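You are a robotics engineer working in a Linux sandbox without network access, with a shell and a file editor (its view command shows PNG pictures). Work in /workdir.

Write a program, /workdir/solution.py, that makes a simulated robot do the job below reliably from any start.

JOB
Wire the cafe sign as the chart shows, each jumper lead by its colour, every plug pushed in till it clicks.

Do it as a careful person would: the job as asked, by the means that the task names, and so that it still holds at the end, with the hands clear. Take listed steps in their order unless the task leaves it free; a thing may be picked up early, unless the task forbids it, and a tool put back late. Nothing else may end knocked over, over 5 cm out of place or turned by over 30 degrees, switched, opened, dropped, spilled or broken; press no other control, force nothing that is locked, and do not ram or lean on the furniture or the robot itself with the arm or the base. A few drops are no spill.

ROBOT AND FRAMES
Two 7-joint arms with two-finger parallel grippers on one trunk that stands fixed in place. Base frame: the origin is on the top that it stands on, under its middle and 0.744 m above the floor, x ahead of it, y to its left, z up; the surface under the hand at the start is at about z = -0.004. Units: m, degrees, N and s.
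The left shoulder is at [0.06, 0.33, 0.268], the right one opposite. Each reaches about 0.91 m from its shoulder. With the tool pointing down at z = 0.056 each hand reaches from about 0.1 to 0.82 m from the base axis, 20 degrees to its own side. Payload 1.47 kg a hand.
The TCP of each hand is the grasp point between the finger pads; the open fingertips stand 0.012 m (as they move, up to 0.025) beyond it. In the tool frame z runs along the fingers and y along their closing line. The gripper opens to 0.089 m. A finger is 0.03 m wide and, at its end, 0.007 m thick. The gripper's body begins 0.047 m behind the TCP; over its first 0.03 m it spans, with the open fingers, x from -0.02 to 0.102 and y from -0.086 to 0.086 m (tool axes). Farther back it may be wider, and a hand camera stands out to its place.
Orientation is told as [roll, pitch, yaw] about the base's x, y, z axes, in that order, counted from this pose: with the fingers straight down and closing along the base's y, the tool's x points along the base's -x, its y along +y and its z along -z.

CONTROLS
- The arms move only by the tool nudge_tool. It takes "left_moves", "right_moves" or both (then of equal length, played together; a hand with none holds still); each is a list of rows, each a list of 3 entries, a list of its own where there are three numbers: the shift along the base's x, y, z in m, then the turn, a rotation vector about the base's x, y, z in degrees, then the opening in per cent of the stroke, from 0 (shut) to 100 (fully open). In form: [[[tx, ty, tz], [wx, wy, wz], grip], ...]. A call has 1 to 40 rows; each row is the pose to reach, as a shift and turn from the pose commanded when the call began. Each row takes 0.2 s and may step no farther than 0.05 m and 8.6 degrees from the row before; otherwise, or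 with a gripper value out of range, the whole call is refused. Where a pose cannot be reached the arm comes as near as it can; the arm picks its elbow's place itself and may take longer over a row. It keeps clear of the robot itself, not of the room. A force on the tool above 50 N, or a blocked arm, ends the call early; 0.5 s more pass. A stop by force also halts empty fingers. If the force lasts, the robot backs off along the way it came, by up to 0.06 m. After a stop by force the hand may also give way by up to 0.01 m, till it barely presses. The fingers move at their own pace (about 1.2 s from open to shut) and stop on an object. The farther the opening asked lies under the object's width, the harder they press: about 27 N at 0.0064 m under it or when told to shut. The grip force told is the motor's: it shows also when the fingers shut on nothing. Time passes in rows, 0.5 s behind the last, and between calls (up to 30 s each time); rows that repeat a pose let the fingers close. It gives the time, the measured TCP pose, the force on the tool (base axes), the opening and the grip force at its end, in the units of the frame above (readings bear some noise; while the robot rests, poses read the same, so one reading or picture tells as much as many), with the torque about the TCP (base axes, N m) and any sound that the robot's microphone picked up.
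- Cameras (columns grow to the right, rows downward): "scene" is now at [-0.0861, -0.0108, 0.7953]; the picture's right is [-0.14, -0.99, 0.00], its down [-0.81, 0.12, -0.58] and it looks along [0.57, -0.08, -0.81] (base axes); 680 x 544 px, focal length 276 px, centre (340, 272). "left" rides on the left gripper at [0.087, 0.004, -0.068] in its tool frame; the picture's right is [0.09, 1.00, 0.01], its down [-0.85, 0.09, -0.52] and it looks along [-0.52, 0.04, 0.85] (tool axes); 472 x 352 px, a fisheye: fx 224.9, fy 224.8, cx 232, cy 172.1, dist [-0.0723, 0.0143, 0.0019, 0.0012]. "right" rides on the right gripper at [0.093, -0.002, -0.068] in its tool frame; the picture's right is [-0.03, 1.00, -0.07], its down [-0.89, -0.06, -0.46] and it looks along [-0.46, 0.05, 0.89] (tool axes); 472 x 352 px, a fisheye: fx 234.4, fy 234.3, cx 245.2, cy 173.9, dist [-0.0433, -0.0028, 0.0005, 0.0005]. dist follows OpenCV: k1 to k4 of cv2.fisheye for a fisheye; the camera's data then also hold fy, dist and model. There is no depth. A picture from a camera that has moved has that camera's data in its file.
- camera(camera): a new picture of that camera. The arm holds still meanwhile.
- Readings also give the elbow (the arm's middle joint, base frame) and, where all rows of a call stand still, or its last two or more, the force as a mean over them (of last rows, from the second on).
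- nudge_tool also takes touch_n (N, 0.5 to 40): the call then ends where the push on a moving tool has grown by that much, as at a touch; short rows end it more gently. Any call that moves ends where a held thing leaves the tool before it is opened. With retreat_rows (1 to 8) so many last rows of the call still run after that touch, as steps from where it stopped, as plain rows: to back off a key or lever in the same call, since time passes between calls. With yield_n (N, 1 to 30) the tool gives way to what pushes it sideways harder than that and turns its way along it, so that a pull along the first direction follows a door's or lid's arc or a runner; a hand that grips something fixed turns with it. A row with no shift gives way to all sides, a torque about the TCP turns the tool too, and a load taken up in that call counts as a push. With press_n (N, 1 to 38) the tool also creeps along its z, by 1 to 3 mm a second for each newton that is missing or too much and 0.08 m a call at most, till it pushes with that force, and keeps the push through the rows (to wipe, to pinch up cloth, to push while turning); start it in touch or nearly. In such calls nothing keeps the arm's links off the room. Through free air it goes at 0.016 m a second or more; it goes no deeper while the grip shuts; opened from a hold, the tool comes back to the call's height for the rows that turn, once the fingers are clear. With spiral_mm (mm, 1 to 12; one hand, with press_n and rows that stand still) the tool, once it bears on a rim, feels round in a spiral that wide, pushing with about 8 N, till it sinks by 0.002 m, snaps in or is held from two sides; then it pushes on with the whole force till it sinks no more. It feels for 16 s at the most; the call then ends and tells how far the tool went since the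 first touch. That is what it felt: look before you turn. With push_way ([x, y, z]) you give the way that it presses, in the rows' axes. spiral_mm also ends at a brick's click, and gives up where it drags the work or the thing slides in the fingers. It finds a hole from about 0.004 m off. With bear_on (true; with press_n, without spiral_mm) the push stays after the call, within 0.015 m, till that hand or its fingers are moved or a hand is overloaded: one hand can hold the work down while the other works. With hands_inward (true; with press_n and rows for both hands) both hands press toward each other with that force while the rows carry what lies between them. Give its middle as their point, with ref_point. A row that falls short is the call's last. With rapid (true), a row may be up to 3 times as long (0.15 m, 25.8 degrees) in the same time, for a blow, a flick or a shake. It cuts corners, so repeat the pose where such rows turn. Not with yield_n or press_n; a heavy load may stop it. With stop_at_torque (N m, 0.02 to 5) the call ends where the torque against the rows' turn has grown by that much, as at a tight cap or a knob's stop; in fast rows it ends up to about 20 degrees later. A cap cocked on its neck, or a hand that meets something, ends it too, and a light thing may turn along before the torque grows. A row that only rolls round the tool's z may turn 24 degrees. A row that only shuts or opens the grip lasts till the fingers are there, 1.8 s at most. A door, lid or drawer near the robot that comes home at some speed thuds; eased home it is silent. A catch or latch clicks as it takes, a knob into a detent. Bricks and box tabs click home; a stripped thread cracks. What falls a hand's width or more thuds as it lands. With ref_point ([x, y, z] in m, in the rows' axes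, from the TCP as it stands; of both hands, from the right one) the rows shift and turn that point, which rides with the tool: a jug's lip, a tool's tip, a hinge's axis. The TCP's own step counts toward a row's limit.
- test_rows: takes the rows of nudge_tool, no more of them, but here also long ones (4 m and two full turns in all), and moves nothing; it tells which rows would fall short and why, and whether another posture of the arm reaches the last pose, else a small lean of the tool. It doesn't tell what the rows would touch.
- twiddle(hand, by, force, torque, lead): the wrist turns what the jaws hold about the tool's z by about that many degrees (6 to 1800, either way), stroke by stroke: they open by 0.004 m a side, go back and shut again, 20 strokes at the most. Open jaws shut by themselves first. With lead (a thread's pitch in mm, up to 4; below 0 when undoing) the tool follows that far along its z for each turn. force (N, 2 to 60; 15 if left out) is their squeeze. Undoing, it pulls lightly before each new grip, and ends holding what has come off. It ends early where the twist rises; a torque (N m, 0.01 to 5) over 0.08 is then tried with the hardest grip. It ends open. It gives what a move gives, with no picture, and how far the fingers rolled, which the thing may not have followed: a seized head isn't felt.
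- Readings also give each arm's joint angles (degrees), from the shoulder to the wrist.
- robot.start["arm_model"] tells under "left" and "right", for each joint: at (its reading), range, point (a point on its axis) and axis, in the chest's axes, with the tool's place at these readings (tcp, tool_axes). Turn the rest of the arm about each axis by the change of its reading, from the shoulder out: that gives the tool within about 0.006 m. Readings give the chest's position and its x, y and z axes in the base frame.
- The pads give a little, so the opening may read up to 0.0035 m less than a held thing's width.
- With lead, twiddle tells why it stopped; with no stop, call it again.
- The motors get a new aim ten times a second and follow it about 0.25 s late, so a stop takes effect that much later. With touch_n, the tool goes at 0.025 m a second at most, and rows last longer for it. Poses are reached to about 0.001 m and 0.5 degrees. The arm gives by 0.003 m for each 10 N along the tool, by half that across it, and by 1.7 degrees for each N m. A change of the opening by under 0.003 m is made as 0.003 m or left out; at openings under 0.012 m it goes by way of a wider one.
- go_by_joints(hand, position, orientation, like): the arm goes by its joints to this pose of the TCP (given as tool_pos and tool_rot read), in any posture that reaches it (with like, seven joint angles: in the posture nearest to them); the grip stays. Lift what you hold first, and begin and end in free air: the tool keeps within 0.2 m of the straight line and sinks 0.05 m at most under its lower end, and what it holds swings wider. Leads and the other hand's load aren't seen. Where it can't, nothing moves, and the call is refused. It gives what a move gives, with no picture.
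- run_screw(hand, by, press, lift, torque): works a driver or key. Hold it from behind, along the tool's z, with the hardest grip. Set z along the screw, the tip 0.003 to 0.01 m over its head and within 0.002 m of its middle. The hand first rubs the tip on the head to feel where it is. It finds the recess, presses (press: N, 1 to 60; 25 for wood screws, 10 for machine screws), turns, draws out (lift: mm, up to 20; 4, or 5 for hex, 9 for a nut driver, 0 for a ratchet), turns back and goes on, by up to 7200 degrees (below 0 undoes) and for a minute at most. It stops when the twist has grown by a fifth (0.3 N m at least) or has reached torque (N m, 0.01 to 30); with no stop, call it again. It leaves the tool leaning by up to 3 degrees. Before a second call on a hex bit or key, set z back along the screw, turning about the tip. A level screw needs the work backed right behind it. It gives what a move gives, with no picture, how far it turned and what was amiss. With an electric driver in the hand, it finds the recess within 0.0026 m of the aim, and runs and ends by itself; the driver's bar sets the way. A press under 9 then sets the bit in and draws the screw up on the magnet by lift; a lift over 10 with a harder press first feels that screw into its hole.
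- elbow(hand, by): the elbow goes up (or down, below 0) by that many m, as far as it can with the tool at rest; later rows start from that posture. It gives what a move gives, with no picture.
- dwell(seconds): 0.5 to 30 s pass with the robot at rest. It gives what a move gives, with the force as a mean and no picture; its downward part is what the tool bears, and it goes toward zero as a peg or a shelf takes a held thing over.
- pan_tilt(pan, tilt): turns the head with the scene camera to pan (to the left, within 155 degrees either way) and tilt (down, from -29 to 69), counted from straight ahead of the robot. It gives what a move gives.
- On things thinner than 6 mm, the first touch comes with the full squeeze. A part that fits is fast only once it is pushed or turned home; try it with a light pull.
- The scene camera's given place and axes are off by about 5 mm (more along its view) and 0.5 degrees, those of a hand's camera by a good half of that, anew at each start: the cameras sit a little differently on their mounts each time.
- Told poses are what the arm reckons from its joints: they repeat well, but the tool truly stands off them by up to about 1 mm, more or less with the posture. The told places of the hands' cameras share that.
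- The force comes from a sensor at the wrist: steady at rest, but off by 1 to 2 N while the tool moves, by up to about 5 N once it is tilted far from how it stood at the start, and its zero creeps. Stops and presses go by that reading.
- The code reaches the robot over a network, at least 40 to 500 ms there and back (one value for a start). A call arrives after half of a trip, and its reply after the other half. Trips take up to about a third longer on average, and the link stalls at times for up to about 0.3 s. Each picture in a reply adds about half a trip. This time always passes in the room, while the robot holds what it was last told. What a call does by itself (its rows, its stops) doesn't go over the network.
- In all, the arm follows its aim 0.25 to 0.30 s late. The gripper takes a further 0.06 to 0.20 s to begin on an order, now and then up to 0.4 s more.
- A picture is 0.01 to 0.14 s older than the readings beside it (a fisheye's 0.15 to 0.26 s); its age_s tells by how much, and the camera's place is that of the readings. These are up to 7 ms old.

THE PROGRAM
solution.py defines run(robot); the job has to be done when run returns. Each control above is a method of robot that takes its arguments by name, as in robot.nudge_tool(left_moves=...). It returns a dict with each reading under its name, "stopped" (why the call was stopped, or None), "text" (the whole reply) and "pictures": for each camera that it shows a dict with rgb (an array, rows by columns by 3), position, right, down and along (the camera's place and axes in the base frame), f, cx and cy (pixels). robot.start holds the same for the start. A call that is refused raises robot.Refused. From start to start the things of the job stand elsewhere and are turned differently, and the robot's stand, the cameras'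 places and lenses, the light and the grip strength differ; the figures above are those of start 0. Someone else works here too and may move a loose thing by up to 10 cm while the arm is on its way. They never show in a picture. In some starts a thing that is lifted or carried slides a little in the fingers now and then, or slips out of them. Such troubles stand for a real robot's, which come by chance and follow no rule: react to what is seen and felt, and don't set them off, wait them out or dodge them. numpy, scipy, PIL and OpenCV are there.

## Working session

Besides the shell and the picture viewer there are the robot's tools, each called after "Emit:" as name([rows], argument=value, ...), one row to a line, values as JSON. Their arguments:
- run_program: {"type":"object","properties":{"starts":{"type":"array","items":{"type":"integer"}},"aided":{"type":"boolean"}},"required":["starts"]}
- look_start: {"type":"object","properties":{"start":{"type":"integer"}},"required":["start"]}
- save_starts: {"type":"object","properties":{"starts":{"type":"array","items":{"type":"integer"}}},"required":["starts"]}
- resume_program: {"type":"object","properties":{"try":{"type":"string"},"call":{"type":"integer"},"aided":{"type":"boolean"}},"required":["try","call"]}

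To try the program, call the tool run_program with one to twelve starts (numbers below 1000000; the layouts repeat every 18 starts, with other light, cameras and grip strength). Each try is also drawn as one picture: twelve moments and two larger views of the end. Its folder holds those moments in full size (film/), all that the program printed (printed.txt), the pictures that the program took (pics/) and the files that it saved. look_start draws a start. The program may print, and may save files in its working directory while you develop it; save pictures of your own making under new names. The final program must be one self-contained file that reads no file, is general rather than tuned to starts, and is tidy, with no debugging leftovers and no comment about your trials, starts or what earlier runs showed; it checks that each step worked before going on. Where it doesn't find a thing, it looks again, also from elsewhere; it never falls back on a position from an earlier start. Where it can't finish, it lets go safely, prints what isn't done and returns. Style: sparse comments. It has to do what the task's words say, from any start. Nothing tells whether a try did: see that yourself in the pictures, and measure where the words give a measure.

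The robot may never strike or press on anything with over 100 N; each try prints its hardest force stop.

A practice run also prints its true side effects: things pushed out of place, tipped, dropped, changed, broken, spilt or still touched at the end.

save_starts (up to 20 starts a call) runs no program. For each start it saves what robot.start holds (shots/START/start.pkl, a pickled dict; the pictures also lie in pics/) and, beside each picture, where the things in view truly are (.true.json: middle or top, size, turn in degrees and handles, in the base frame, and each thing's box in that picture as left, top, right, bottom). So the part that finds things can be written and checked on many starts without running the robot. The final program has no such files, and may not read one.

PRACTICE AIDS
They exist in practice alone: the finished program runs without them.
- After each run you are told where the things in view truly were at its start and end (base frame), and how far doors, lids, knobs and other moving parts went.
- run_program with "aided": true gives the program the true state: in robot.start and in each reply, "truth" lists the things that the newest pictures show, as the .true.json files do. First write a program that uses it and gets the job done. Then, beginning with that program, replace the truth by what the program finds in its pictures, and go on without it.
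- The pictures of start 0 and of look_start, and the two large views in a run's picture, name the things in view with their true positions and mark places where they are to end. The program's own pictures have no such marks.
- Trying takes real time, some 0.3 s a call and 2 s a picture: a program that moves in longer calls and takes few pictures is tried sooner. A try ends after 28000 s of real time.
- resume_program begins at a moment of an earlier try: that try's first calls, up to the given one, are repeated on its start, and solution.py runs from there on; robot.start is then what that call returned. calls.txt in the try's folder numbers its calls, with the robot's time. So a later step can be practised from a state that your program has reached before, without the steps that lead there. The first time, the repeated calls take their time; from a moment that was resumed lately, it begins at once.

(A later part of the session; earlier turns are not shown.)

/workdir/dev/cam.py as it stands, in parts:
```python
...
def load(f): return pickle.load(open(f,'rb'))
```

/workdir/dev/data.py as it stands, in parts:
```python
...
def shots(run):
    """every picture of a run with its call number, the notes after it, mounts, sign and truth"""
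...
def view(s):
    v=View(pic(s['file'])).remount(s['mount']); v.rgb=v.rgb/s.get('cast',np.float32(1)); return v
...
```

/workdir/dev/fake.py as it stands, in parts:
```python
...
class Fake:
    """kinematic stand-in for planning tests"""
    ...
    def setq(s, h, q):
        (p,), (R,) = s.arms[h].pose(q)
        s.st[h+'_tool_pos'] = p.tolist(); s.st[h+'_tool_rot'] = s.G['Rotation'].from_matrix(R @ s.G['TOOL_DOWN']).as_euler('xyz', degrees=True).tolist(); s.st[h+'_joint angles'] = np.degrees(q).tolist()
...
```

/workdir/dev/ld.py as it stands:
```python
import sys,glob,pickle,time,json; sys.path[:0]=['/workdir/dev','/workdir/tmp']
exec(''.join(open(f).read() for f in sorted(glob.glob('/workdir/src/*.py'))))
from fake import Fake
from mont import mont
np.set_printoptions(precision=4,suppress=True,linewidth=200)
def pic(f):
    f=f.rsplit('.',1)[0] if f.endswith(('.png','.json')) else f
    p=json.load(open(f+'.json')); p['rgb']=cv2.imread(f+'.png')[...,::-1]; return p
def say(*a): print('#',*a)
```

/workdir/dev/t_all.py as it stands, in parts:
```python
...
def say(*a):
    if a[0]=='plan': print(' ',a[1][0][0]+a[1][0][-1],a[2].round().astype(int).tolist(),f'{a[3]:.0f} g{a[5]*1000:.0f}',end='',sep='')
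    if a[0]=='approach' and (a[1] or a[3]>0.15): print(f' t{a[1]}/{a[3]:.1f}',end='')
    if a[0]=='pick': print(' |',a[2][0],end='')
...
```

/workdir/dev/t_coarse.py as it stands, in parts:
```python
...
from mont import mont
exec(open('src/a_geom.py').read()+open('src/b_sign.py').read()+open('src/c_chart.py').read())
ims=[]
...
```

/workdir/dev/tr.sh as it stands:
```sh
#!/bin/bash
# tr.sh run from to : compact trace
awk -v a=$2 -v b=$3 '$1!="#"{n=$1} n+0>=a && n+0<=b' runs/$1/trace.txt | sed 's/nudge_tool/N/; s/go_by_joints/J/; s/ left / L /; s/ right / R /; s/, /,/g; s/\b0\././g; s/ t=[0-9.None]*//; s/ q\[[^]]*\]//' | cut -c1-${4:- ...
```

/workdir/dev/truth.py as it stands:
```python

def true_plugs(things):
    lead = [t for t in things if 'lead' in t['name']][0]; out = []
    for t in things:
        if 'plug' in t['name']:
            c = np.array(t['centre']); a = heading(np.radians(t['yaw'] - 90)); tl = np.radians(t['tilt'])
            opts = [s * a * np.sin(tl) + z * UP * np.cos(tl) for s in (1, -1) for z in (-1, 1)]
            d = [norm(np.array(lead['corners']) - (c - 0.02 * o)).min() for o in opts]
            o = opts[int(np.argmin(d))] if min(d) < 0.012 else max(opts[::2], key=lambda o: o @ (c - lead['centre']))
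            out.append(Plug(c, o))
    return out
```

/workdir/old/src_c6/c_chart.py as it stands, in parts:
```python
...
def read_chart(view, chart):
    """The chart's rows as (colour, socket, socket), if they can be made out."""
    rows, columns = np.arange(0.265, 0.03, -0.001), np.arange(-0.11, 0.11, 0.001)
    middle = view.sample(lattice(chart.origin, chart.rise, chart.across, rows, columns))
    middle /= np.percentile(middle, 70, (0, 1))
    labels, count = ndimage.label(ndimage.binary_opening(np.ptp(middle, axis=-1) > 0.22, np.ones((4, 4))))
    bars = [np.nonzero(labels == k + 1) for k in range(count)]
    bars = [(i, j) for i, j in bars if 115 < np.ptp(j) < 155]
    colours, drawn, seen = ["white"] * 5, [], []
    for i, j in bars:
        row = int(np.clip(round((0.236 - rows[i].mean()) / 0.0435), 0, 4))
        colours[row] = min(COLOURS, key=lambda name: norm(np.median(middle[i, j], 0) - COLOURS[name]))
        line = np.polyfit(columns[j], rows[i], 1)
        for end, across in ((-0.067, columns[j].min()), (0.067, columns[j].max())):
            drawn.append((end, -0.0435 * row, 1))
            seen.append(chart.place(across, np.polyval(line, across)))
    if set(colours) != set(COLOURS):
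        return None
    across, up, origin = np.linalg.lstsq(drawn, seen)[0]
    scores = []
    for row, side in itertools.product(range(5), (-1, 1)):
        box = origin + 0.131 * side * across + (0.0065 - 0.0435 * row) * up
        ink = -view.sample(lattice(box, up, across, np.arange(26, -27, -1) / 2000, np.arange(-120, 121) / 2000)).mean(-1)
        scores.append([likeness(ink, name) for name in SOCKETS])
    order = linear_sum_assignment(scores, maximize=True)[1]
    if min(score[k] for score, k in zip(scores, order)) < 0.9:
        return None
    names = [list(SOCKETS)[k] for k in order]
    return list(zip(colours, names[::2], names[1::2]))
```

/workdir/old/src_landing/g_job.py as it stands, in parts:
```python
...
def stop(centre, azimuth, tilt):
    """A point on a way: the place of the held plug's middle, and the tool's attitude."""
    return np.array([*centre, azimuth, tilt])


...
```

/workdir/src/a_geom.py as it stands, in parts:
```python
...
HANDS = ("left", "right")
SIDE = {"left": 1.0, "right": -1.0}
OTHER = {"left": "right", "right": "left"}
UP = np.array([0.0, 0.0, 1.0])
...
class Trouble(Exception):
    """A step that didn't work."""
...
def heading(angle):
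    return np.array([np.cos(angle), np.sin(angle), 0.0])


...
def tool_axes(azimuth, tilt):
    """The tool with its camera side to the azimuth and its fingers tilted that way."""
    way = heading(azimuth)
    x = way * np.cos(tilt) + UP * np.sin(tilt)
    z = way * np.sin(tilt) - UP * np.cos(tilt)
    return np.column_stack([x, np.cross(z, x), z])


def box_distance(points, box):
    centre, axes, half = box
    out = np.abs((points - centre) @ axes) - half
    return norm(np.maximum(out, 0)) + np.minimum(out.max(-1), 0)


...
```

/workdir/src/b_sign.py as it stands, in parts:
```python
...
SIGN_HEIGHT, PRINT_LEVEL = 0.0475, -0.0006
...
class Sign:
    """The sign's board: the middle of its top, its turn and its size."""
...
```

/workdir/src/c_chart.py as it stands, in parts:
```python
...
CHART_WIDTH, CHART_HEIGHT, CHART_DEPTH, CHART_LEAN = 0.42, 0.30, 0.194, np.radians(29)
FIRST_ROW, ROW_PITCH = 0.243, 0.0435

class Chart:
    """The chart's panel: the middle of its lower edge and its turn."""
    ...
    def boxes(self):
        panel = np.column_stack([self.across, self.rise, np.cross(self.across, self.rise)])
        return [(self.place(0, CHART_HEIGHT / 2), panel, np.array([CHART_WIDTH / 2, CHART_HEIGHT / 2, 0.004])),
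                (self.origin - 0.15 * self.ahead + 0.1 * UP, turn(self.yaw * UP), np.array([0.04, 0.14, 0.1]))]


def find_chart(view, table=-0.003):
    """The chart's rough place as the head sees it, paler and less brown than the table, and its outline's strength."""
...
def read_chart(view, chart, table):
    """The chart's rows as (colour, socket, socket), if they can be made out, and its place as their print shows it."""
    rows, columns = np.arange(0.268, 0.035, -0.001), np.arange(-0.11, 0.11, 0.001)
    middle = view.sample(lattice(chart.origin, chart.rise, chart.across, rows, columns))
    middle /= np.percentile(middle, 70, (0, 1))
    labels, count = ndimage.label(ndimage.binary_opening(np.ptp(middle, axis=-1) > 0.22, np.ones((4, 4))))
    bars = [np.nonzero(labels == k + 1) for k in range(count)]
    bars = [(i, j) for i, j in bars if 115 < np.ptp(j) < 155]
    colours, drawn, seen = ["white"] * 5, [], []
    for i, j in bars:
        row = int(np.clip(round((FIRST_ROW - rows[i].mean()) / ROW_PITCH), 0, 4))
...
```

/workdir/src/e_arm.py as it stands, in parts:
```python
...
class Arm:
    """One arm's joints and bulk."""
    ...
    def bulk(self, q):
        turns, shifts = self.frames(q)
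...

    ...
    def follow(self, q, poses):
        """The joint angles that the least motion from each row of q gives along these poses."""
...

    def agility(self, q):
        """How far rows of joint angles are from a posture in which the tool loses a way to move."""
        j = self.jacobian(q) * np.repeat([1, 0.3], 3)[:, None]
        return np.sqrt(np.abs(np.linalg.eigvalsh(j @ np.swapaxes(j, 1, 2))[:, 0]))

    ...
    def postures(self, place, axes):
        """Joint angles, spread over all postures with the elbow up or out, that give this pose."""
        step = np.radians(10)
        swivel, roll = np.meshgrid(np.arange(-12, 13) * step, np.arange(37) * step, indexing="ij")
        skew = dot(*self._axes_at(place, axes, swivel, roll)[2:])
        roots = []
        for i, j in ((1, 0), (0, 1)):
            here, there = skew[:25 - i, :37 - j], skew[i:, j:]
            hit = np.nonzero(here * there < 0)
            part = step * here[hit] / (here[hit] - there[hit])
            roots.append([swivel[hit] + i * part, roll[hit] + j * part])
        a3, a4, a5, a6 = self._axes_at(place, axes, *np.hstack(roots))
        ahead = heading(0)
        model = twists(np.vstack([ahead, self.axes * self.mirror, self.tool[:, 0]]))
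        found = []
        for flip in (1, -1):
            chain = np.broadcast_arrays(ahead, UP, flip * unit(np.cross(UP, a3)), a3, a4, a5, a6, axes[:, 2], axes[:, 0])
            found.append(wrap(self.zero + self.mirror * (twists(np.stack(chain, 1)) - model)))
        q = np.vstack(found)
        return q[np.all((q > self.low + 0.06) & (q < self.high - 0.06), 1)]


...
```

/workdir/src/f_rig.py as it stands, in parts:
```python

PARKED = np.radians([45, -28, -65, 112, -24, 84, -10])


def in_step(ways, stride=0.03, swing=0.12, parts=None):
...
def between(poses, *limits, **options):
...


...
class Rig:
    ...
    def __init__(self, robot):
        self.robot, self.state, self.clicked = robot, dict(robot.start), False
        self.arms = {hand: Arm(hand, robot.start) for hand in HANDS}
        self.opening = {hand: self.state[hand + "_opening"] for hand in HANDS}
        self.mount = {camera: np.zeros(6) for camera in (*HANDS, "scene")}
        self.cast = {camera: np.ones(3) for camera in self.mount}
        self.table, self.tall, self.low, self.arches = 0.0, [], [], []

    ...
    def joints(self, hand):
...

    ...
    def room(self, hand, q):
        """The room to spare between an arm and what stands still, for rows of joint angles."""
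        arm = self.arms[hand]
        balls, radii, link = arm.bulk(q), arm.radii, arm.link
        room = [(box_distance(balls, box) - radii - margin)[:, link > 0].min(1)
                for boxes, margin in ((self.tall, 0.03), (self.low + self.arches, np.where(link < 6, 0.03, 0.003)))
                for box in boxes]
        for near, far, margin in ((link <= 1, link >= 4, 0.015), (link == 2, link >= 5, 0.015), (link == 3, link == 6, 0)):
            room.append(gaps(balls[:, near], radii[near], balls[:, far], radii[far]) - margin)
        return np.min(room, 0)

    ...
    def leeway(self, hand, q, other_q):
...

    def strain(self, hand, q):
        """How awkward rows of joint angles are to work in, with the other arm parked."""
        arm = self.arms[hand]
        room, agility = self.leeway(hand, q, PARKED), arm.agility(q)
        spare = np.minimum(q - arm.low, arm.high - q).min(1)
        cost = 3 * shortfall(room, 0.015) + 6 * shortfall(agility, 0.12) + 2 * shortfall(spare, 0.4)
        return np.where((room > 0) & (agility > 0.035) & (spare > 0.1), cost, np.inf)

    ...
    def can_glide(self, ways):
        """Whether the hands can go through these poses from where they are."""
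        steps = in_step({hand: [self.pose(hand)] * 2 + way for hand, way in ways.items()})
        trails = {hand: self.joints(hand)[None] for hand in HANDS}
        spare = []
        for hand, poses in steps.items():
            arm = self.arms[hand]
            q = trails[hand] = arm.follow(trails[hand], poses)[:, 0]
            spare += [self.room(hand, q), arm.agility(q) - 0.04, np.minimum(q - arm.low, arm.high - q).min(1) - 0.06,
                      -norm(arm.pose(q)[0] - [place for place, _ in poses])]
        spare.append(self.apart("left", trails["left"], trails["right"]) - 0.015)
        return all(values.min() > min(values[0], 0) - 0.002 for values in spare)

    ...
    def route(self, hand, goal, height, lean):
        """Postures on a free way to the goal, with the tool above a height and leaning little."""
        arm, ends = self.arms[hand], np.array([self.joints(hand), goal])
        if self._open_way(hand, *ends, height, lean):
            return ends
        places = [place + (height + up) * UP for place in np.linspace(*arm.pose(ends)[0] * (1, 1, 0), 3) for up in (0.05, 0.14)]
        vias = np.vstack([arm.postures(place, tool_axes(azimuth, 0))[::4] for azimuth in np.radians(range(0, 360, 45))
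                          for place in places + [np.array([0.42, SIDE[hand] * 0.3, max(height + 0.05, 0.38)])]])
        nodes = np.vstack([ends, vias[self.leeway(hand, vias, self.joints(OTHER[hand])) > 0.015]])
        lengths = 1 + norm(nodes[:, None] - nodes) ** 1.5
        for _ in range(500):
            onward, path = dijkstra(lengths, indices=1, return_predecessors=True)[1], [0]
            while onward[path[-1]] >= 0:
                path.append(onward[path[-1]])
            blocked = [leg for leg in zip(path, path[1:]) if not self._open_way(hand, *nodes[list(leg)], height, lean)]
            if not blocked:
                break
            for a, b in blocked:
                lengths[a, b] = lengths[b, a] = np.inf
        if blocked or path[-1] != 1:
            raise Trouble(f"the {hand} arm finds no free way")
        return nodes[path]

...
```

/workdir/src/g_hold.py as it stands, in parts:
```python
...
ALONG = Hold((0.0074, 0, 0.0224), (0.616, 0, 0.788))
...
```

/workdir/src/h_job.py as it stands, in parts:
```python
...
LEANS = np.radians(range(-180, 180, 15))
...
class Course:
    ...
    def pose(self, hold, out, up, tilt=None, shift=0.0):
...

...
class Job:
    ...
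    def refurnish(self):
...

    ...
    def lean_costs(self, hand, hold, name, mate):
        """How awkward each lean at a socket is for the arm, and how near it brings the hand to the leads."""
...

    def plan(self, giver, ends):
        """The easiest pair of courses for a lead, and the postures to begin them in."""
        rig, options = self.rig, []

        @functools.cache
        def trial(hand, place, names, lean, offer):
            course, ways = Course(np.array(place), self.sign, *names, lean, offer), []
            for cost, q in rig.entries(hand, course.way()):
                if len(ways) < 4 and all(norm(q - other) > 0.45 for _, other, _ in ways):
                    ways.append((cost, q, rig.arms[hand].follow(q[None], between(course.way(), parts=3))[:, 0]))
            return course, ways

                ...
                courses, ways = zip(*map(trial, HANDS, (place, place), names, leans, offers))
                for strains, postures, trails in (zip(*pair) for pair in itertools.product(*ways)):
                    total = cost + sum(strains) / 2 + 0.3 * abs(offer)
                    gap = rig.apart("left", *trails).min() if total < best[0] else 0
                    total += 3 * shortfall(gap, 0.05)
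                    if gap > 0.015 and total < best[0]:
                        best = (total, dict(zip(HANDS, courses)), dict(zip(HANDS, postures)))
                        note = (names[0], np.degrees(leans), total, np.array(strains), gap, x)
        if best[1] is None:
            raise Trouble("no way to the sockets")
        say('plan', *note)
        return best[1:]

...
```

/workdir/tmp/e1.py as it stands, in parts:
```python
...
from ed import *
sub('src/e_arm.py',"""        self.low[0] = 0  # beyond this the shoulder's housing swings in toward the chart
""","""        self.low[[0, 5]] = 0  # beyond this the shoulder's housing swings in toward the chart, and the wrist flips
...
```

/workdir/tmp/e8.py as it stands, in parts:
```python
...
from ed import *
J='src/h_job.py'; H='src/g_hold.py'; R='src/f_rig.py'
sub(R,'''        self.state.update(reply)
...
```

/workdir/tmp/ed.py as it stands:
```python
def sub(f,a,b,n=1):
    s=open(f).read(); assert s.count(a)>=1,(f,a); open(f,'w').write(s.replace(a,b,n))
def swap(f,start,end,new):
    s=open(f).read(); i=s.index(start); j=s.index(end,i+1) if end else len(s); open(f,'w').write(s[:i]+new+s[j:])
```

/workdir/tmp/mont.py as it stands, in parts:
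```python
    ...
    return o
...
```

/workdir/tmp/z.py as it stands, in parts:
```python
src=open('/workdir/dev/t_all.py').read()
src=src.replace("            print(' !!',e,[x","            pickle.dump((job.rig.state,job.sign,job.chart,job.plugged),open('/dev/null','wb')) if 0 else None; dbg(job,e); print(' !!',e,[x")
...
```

```bash
cd /workdir && python3 - <<'E'
import sys; sys.path.insert(0,'tmp')
from ed import *
sub('src/c_chart.py','0.243, 0.0435','0.233, 0.0435')
sub('src/c_chart.py','np.arange(0.268, 0.035, -0.001)','np.arange(0.265, 0.03, -0.001)')
f='src/f_rig.py'
sub(f,'''        vias = np.vstack([arm.postures(place, tool_axes(azimuth, 0))[::4] for azimuth in np.radians(range(0, 360, 45))
                          for place in places + [np.array([0.42, SIDE[hand] * 0.3, max(height + 0.05, 0.38)])]])
        nodes = np.vstack([ends, vias[self.leeway(hand, vias, self.joints(OTHER[hand])) > 0.015]])
''','''        vias = [arm.postures(place, tool_axes(azimuth, 0))[::4] for azimuth in np.radians(range(0, 360, 45))
                for place in places + [np.array([0.42, SIDE[hand] * 0.3, max(height + 0.05, 0.38)])]]
        for q, place, axes in zip(ends, *arm.pose(ends)):
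            vias += [arm.follow(q[None], between([(place, axes), (place + 0.12 * way, axes)]))[1::2, 0]
                     for way in (UP, heading(0), heading(SIDE[hand] * np.pi / 2))]
        vias = np.vstack(vias)
        nodes = np.vstack([ends, vias[(self.leeway(hand, vias, self.joints(OTHER[hand])) > 0.015) & (arm.spare(vias) > 0.06)]])
''')
sub(f,'''        room, agility = self.leeway(hand, q, PARKED), arm.agility(q)
        spare = np.minimum(q - arm.low, arm.high - q).min(1)
''','''        room, agility, spare = self.leeway(hand, q, PARKED), arm.agility(q), arm.spare(q)
''')
sub(f,'np.minimum(q - arm.low, arm.high - q).min(1) - 0.06','arm.spare(q) - 0.06')
sub(f,'((self.tall, 0.03), (','((self.tall, self.berth), (')
sub(f,'''        self.table, self.tall, self.low, self.arches = 0.0, [], [], []''','''        self.table, self.berth, self.tall, self.low, self.arches = 0.0, BERTHS[0], [], [], []''')
sub(f,'PARKED = np.radians([45, -28, -65, 112, -24, 84, -10])\n','PARKED = np.radians([45, -28, -65, 112, -24, 84, -10])\nBERTHS = (0.03, 0.022, 0.015)\n')
f='src/e_arm.py'
sub(f,'return q[np.all((q > self.low + 0.06) & (q < self.high - 0.06), 1)]','return q[self.spare(q) > 0.06]')
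sub(f,'''    def agility(self, q):''','''    def spare(self, q):
        """How far rows of joint angles are from a joint's stop."""
        return np.minimum(q - self.low, self.high - q).min(1)

    def agility(self, q):''')
f='src/h_job.py'
sub(f,'''    def plan(self, giver, ends):
        """The easiest pair of courses for a lead, and the postures to begin them in."""
        rig, options = self.rig, []
''','''    def plan(self, giver, ends, berths=BERTHS):
        """The easiest pair of courses for a lead, and the postures to begin them in."""
        rig, options = self.rig, []
        rig.berth = berths[0]
''')
sub(f,'''        if best[1] is None:
            raise Trouble("no way to the sockets")
        say('plan', *note)''','''        if best[1] is None and berths[1:]:
            return self.plan(giver, ends, berths[1:])
        if best[1] is None:
            raise Trouble("no way to the sockets")
        say('plan', *note, rig.berth)''')
sub('dev/t_all.py',"f'{a[3]:.0f} g{a[5]*1000:.0f}'","f'{a[3]:.0f} g{a[5]*1000:.0f}'+(f' B{a[7]}' if a[7]<.03 else '')")
E
export OMP_NUM_THREADS=1 OPENBLAS_NUM_THREADS=1; time (python3 dev/t_all.py 34 52 70 88 24 42 60 27 45 63 22 40 58 > tmp/o0 & python3 dev/t_all.py 23 41 59 77 95 20 38 56 29 47 31 49 > tmp/o1; wait); cat tmp/o0 tmp/o1 | sort -n | sed 's/ t[-0-9][-0-9./]*//g; s/++++++ ++++++ +//'
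```

```text
20 0.87 0.90  | r FN[75, -135]1 g75 | l F1[75, -135]2 g87 | r F2[60, 135]4 g25 | l F3[60, 135]3 g34 | r F4[45, 135]6 g33 21s
22 0.85 0.85  | r FN[105, -75]1 g69 | l F1[75, -165]2 g75 | r F2[60, 135]4 g21 | l F3[60, 135]3 g34 | r F4[45, 135]5 g35 23s
23 0.77 0.87  | r FN[90, -60]1 g62 | l F1[75, -150]3 g85 | r F2[60, 135]5 g21 | l F3[45, 120]4 g33 | r F4[60, 135]5 g27 B0.022 44s
24 0.85 0.92  | r FN[60, -135]1 g70 | l F1[75, -135]2 g87 | r F2[60, 150]3 g44 | l F3[60, 150]3 g44 | r F4[45, 165]3 g59 17s
27 0.88 0.73  | r FN[75, -60]1 g65 noside | l F1[90, -120]2 g87 | r F2[45, 135]5 g34 | l F3[60, 135]4 g35 | r F4[60, 150]6 g37 27s
29 0.89 0.92  | r FN[75, -60]1 g66 | l F1[75, -135]2 g88 | r F2[45, 135]5 g30 | l F3[60, 135]3 g33 | r F4[45, 135]4 g34 23s
31 0.72 0.93  | r FN[105, -75]1 g68 | l F1[60, -135]2 g89 | r F2[60, 135]4 g26 | l F3[60, 135]3 g32 | r F4[45, 150]5 g48 20s
34 0.88 0.80  | r FN[90, -75]1 g67 | l F1[75, 120]4 g23 !! the right arm finds no free way 1714 travel | r F2[60, 135]4 g22 | l F3[60, 135]3 g34 | r F4[60, 150]4 g36 31s
38 0.87 0.90  | r FN[75, -60]1 g64 | l F1[75, -135]2 g87 | r F2[60, 135]4 g25 | l F3[60, 135]3 g33 | r F4[60, 150]4 g44 B0.022 34s
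40 0.85 0.85  | r FN[105, -75]1 g66 | l F1[75, -150]2 g85 | r F2[60, 135]5 g20 | l F3[60, 135]4 g33 | r F4[60, 135]6 g23 27s
41 0.77 0.87  | r FN[90, -75]1 g72 | l F1[75, -150]3 g86 | r F2[60, 135]5 g15 | l F3[60, 135]3 g34 | r F4[45, 135]5 g34 27s
42 0.85 0.92  | r FN[60, -135]1 g74 | l F1[75, -120]2 g89 | r F2[45, 135]4 g35 | l F3[60, 150]4 g44 | r F4[45, 165]4 g48 25s
45 0.88 0.73  | r FN[75, -60]1 g68 noside | l F1[90, -90]3 g85 | r F2[60, 135]5 g28 | l F3[60, 135]4 g35 | r F4[60, 150]6 g38 27s
47 0.89 0.92  | r FN[75, -60]1 g69 | l F1[75, -135]2 g88 | r F2[60, 135]5 g22 | l F3[60, 135]3 g30 | r F4[45, 135]4 g37 22s
49 0.72 0.93  | r FN[105, -75]1 g73 | l F1[60, -150]2 g88 | r F2[60, 150]3 g33 | l F3[60, 150]2 g44 | r F4[60, 150]3 g38 16s
52 0.88 0.80  | r FN[90, -75]1 g62 | l F1[75, 120]5 g22 | r F2[60, 135]5 g25 | l F3[60, 135]3 g34 | r F4[60, 150]4 g37 36s
56 0.87 0.90  | r FN[75, -150]1 g65 | l F1[75, -135]2 g87 | r F2[60, 135]4 g25 | l F3[60, 135]3 g34 | r F4[45, 135]6 g34 20s
58 0.85 0.85  | r FN[105, -75]1 g65 | l F1[75, -165]2 g75 | r F2[60, 135]4 g19 | l F3[60, 135]3 g33 | r F4[60, 135]5 g23 23s
59 0.77 0.87  | r FN[90, -60]1 g66 | l F1[75, -105]3 g87 | r F2[45, 135]7 g30 | l F3[45, 120]4 g34 | r F4[60, 135]5 g26 B0.022 55s
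60 0.85 0.92  | r FN[60, -135]1 g75 | l F1[90, -135]1 g84 | r F2[75, 150]3 g30 | l F3[60, 150]2 g44 | r F4[45, 165]3 g54 17s
63 0.88 0.73  | r FN[75, -60]1 g66 noside | l F1[90, -90]3 g85 | r F2[45, 135]5 g35 | l F3[60, 135]4 g35 | r F4[60, 150]8 g43 B0.022 38s
70 0.88 0.80  | r FN[90, -75]1 g62 | l F1[75, 120]5 g23 | r F2[60, 135]4 g29 | l F3[60, 135]3 g34 | r F4[60, 150]4 g37 31s
77 0.77 0.87  | r FN[90, -75]1 g69 | l F1[75, -150]3 g86 | r F2[45, 135]5 g30 | l F3[45, 120]5 g33 | r F4[45, 135]5 g34 B0.022 49s
88 0.88 0.80  | r FN[90, -75]1 g64 | l F1[75, 120]4 g23 | r F2[60, 135]4 g27 !! a hand fell short 1700 plug_in | l F3[60, 135]4 g24 | r F4[60, 150]4 g38 32s
95 0.77 0.87  | r FN[90, -75]1 g73 | l F1[75, -150]3 g86 | r F2[45, 135]5 g30 | l F3[45, 120]4 g33 | r F4[45, 135]4 g39 B0.022 54s
real	6m58.649s
user	13m19.522s
sys	0m3.831s
```

```bash
cd /workdir && grep -h '# plan' runs/027_start5416/trace.txt runs/*start16/trace.txt; grep -h '# sign' runs/027_start5416/trace.txt runs/*start16/trace.txt | cut -c1-60; cat > tmp/z.py <<'E'
exec(open('/workdir/dev/ld.py').read())
W=[('red','SUPPLY','FLASHER IN')]+[(c,'FLASHER '+n,'LETTER '+l) for c,n,l in zip(['yellow','green','blue','white'],'1234','CAFE')]
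f=Fake(globals(),16); job=Job(f); job.wiring=W
for h in HANDS: f.setq(h,PARKED)
job.rig.state.update(f.st)
job.sign=Sign((0.455,-0.122,0.041),np.radians(-15),1.0)
for dx in (0,0.012):
    job.chart=Chart((0.279+dx,-0.042,-0.006),np.radians(-5)); job.plugged=['SUPPLY','FLASHER IN']; job.refurnish()
    print(np.degrees(LEANS).round().astype(int).tolist())
    for h in HANDS:
        for a,b in (('FLASHER 1','LETTER C'),('LETTER C','FLASHER 1')): print(h,a,job.lean_costs(h,ALONG,a,b).round(1).tolist())
    job.plan('left',('FLASHER 1','LETTER C'))
E
python3 tmp/z.py
```

```text
# plan ('FLASHER IN', 'SUPPLY') [90.0, -75.0] 0.878 [0.7461, 0.1527] 0.0634 0.44
# plan ('FLASHER 1', 'LETTER C') [75.0, 135.0] 3.324 [1.091, 0.5307] 0.0378 0.44
# plan ('FLASHER 2', 'LETTER A') [60.0, 135.0] 4.2064 [1.7407, 0.439] 0.0283 0.49
# plan ('FLASHER 3', 'LETTER F') [60.0, 135.0] 3.3705 [0.9296, 0.347] 0.0289 0.44
# plan ('FLASHER 4', 'LETTER E') [60.0, 150.0] 4.1518 [1.1015, 0.3096] 0.0351 0.44
# plan ('FLASHER IN', 'SUPPLY') [90.0, -75.0] 0.8357 [0.749, 0.1374] 0.0634 0.44
# plan ('FLASHER 1', 'LETTER C') [75.0, 135.0] 3.023 [1.0943, 0.2336] 0.0347 0.44
# plan ('FLASHER 1', 'LETTER C') [75.0, 135.0] 4.277 [1.3761, 0.3617] 0.0171 0.49
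# plan ('FLASHER 2', 'LETTER A') [60.0, 150.0] 3.5289 [1.1073, 0.7171] 0.0392 0.44
# plan ('FLASHER 3', 'LETTER F') [60.0, 135.0] 3.3698 [0.9146, 0.3799] 0.0299 0.44
# plan ('FLASHER 4', 'LETTER E') [60.0, 150.0] 4.1294 [1.0878, 0.3019] 0.0353 0.44
# sign left [0.4576, -0.1215, 0.0396] -0.2693 0.9964 [-0.000
# sign right [0.4567, -0.1222, 0.0409] -0.27 0.9926 [-0.0031
# sign left [0.4567, -0.1219, 0.041] -0.2697 0.9942 [0.0016,
# sign right [0.4556, -0.1221, 0.0413] -0.2701 0.9928 [0.002
[-180, -165, -150, -135, -120, -105, -90, -75, -60, -45, -30, -15, 0, 15, 30, 45, 60, 75, 90, 105, 120, 135, 150, 165]
left FLASHER 1 [inf, inf, inf, inf, inf, inf, inf, inf, inf, inf, inf, inf, inf, inf, inf, 2.2, 1.3, 1.1, 1.2, 1.5, 2.4, 3.8, 6.4, 11.5]
left LETTER C [inf, 2.9, 1.3, inf, inf, inf, inf, inf, inf, inf, inf, inf, inf, inf, inf, inf, 10.3, 6.0, 4.0, 3.4, 3.2, 1.9, inf, inf]
right FLASHER 1 [inf, inf, inf, inf, inf, inf, inf, inf, inf, inf, inf, inf, 3.9, 2.9, 2.6, 2.4, 1.5, 1.3, 1.3, 1.4, 2.3, 3.6, 5.5, inf]
right LETTER C [inf, inf, 1.6, 2.2, 1.7, 2.6, inf, inf, inf, inf, inf, inf, inf, inf, inf, inf, 10.1, 6.1, 4.0, 2.4, 1.5, 0.8, inf, inf]
# plan ('FLASHER 1', 'LETTER C') [ 75. 135.] 2.9867877960653804 [1.0555 0.2544] 0.03459898919332577 0.44 0.03
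[-180, -165, -150, -135, -120, -105, -90, -75, -60, -45, -30, -15, 0, 15, 30, 45, 60, 75, 90, 105, 120, 135, 150, 165]
left FLASHER 1 [inf, inf, inf, inf, inf, inf, inf, inf, inf, inf, inf, inf, inf, inf, inf, 2.2, 1.3, 1.1, 1.2, 1.5, 2.4, 3.8, 6.4, 11.5]
left LETTER C [inf, inf, 1.3, inf, inf, inf, inf, inf, inf, inf, inf, inf, inf, inf, inf, inf, 10.3, 6.0, 4.0, 3.5, 3.2, inf, inf, inf]
right FLASHER 1 [inf, inf, inf, inf, inf, inf, inf, inf, inf, inf, inf, inf, 3.9, 2.9, 2.6, 2.4, 1.5, 1.3, 1.3, 1.4, 2.3, 3.6, 5.5, inf]
right LETTER C [inf, inf, 1.6, 2.7, 1.7, 2.6, inf, inf, inf, inf, inf, inf, inf, inf, inf, inf, 10.1, 6.1, 4.0, 2.4, 1.5, 2.7, inf, inf]
# plan ('FLASHER 1', 'LETTER C') [ 75. 120.] 4.290736639080701 [1.0555 0.337 ] 0.022917526000532405 0.44 0.03
```

```bash
cd /workdir && grep -l 'leant\|hardest press' runs/*/trace.txt; cat > tmp/y.py <<'E'
exec(open('/workdir/dev/data.py').read())
for run in sorted(glob.glob('runs/02[347]_*')):
    n=int(run.split('start')[1]); S=shots(run)
    sc=[s for s in S if s['hand']=='scene'][-1]; c,o=find_chart(view(sc))
    s=[s for s in S if any(x.startswith('[') for x in s['notes'])][-1]
    sg=s['sign']; w,c2=read_chart(view(s),c,sg.origin[2]-SIGN_HEIGHT*sg.scale)
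    log=pickle.load(open(run+'/log.pkl','rb')); st=dict(log[0][3]); st['pictures']={h:pic(f'{run}/pics/000_{h}') for h in HANDS}; o=[]
    for h in HANDS:
        arm=Arm(h,st); L=[(k,r[h+'_joint angles']) for k,_,_,r in log if not isinstance(r,str) and h+'_joint angles' in r]; b=arm.bulk(np.radians([q for _,q in L]))
        d=np.min([box_distance(b,x)-arm.radii for x in c2.boxes()],0)[:,arm.link>0]; i,j=np.unravel_index(d.argmin(),d.shape); o.append(f"{h} {d.min()*1000:.0f}mm call {L[i][0]} link {arm.link[arm.link>0][j]}")
    print(n,*o)
E
python3 tmp/y.py
```

```text
runs/014_start10/trace.txt
runs/014_start3/trace.txt
runs/014_start7/trace.txt
runs/024_start5412/trace.txt
runs/027_start5400/trace.txt
5403 left 61mm call 133 link 1 right 48mm call 245 link 6
5404 left 69mm call 134 link 1 right 40mm call 267 link 6
5407 left 45mm call 409 link 1 right 45mm call 68 link 1
5413 left 44mm call 135 link 1 right 40mm call 243 link 6
5402 left 53mm call 164 link 1 right 37mm call 542 link 6
5408 left 40mm call 30 link 1 right 41mm call 851 link 6
5410 left 49mm call 132 link 1 right 52mm call 203 link 6
5411 left 43mm call 34 link 1 right 40mm call 349 link 6
5412 left 61mm call 36 link 1 right 5mm call 814 link 5
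5414 left 31mm call 136 link 1 right 18mm call 0 link 1
5400 left 9mm call 16 link 1 right 35mm call 312 link 1
5401 left 71mm call 102 link 6 right 45mm call 605 link 6
5405 left 68mm call 310 link 1 right 27mm call 591 link 6
5406 left 35mm call 125 link 1 right 24mm call 0 link 1
5409 left 42mm call 171 link 1 right 35mm call 491 link 6
5415 left 46mm call 138 link 1 right 48mm call 629 link 1
5416 left 59mm call 363 link 1 right 37mm call 258 link 6
5417 left 27mm call 134 link 1 right 42mm call 287 link 1
7208 left 50mm call 14 link 1 right 35mm call 0 link 1
7212 left 51mm call 174 link 1 right 37mm call 590 link 1
```

```bash
cd /workdir && grep -n 'leant' runs/024_start5412/trace.txt | cut -c1-300 | head -5; dev/tr.sh 024_start5412 805 816 200
```

```text
716:580 t=1064.5 nudge_tool right  [0.3856, 0.0769, 0.2025] [-97.4, -59.1, 51.8] F[-0.8, -3.8, -1.3] op 0.0399 g0.0 {'the right wrist leant on something, up to 17 N': ''}
1012:814 t=1603.0 nudge_tool right  [0.3852, 0.0806, 0.2013] [-105.6, -62.1, 61.5] F[-1.2, -3.2, -0.5] op 0.0399 g0.0 {'the right wrist leant on something, up to 9 N': ''}
805 N L  [.4906,.0351,.4111] [-.1,.1,-163.4] F[-.1,-.8,1.3] op .0119 g28.0
806 N R  [.3725,.0591,.2598] [-.1,-38.0,-29.9] F[-.3,-1.9,-.2] op .0399 g0.1
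807 N R  [.3479,-.0434,.2534] [.0,-38.0,-30.0] F[-.6,-2.1,.0] op .0399 g0.1
808 dwell None 
809 camera R 
810 N R  [.4489,.1306,.2548] [-.2,-37.9,-30.0] F[-.5,-1.7,.0] op .0399 g0.0
811 dwell None 
812 camera R 
# hang white 2 [.44,.02,.1919] [.4263,.0472,.1731] [.4402,-.7798,-.4452] .3521
813 N R  [.3729,.059,.2591] [.0,-38.0,-29.9] F[-.4,-1.7,-.2] op .0399 g0.1
# approach 0 .0 -.7711
814 N R  [.3852,.0806,.2013] [-105.6,-62.1,61.5] F[-1.2,-3.2,-.5] op .0399 g0.0 {'the right wrist leant on something,up to 9 N': ''}
815 camera R 
# hang white 3 [.44,.02,.1919] [.4295,.0367,.1671] [.2949,-.8201,-.4904] .2384
816 N R  [.3852,.0806,.2016] [-105.5,-62.1,61.4] F[-1.2,-3.4,-.3] op .0399 g0.2
```

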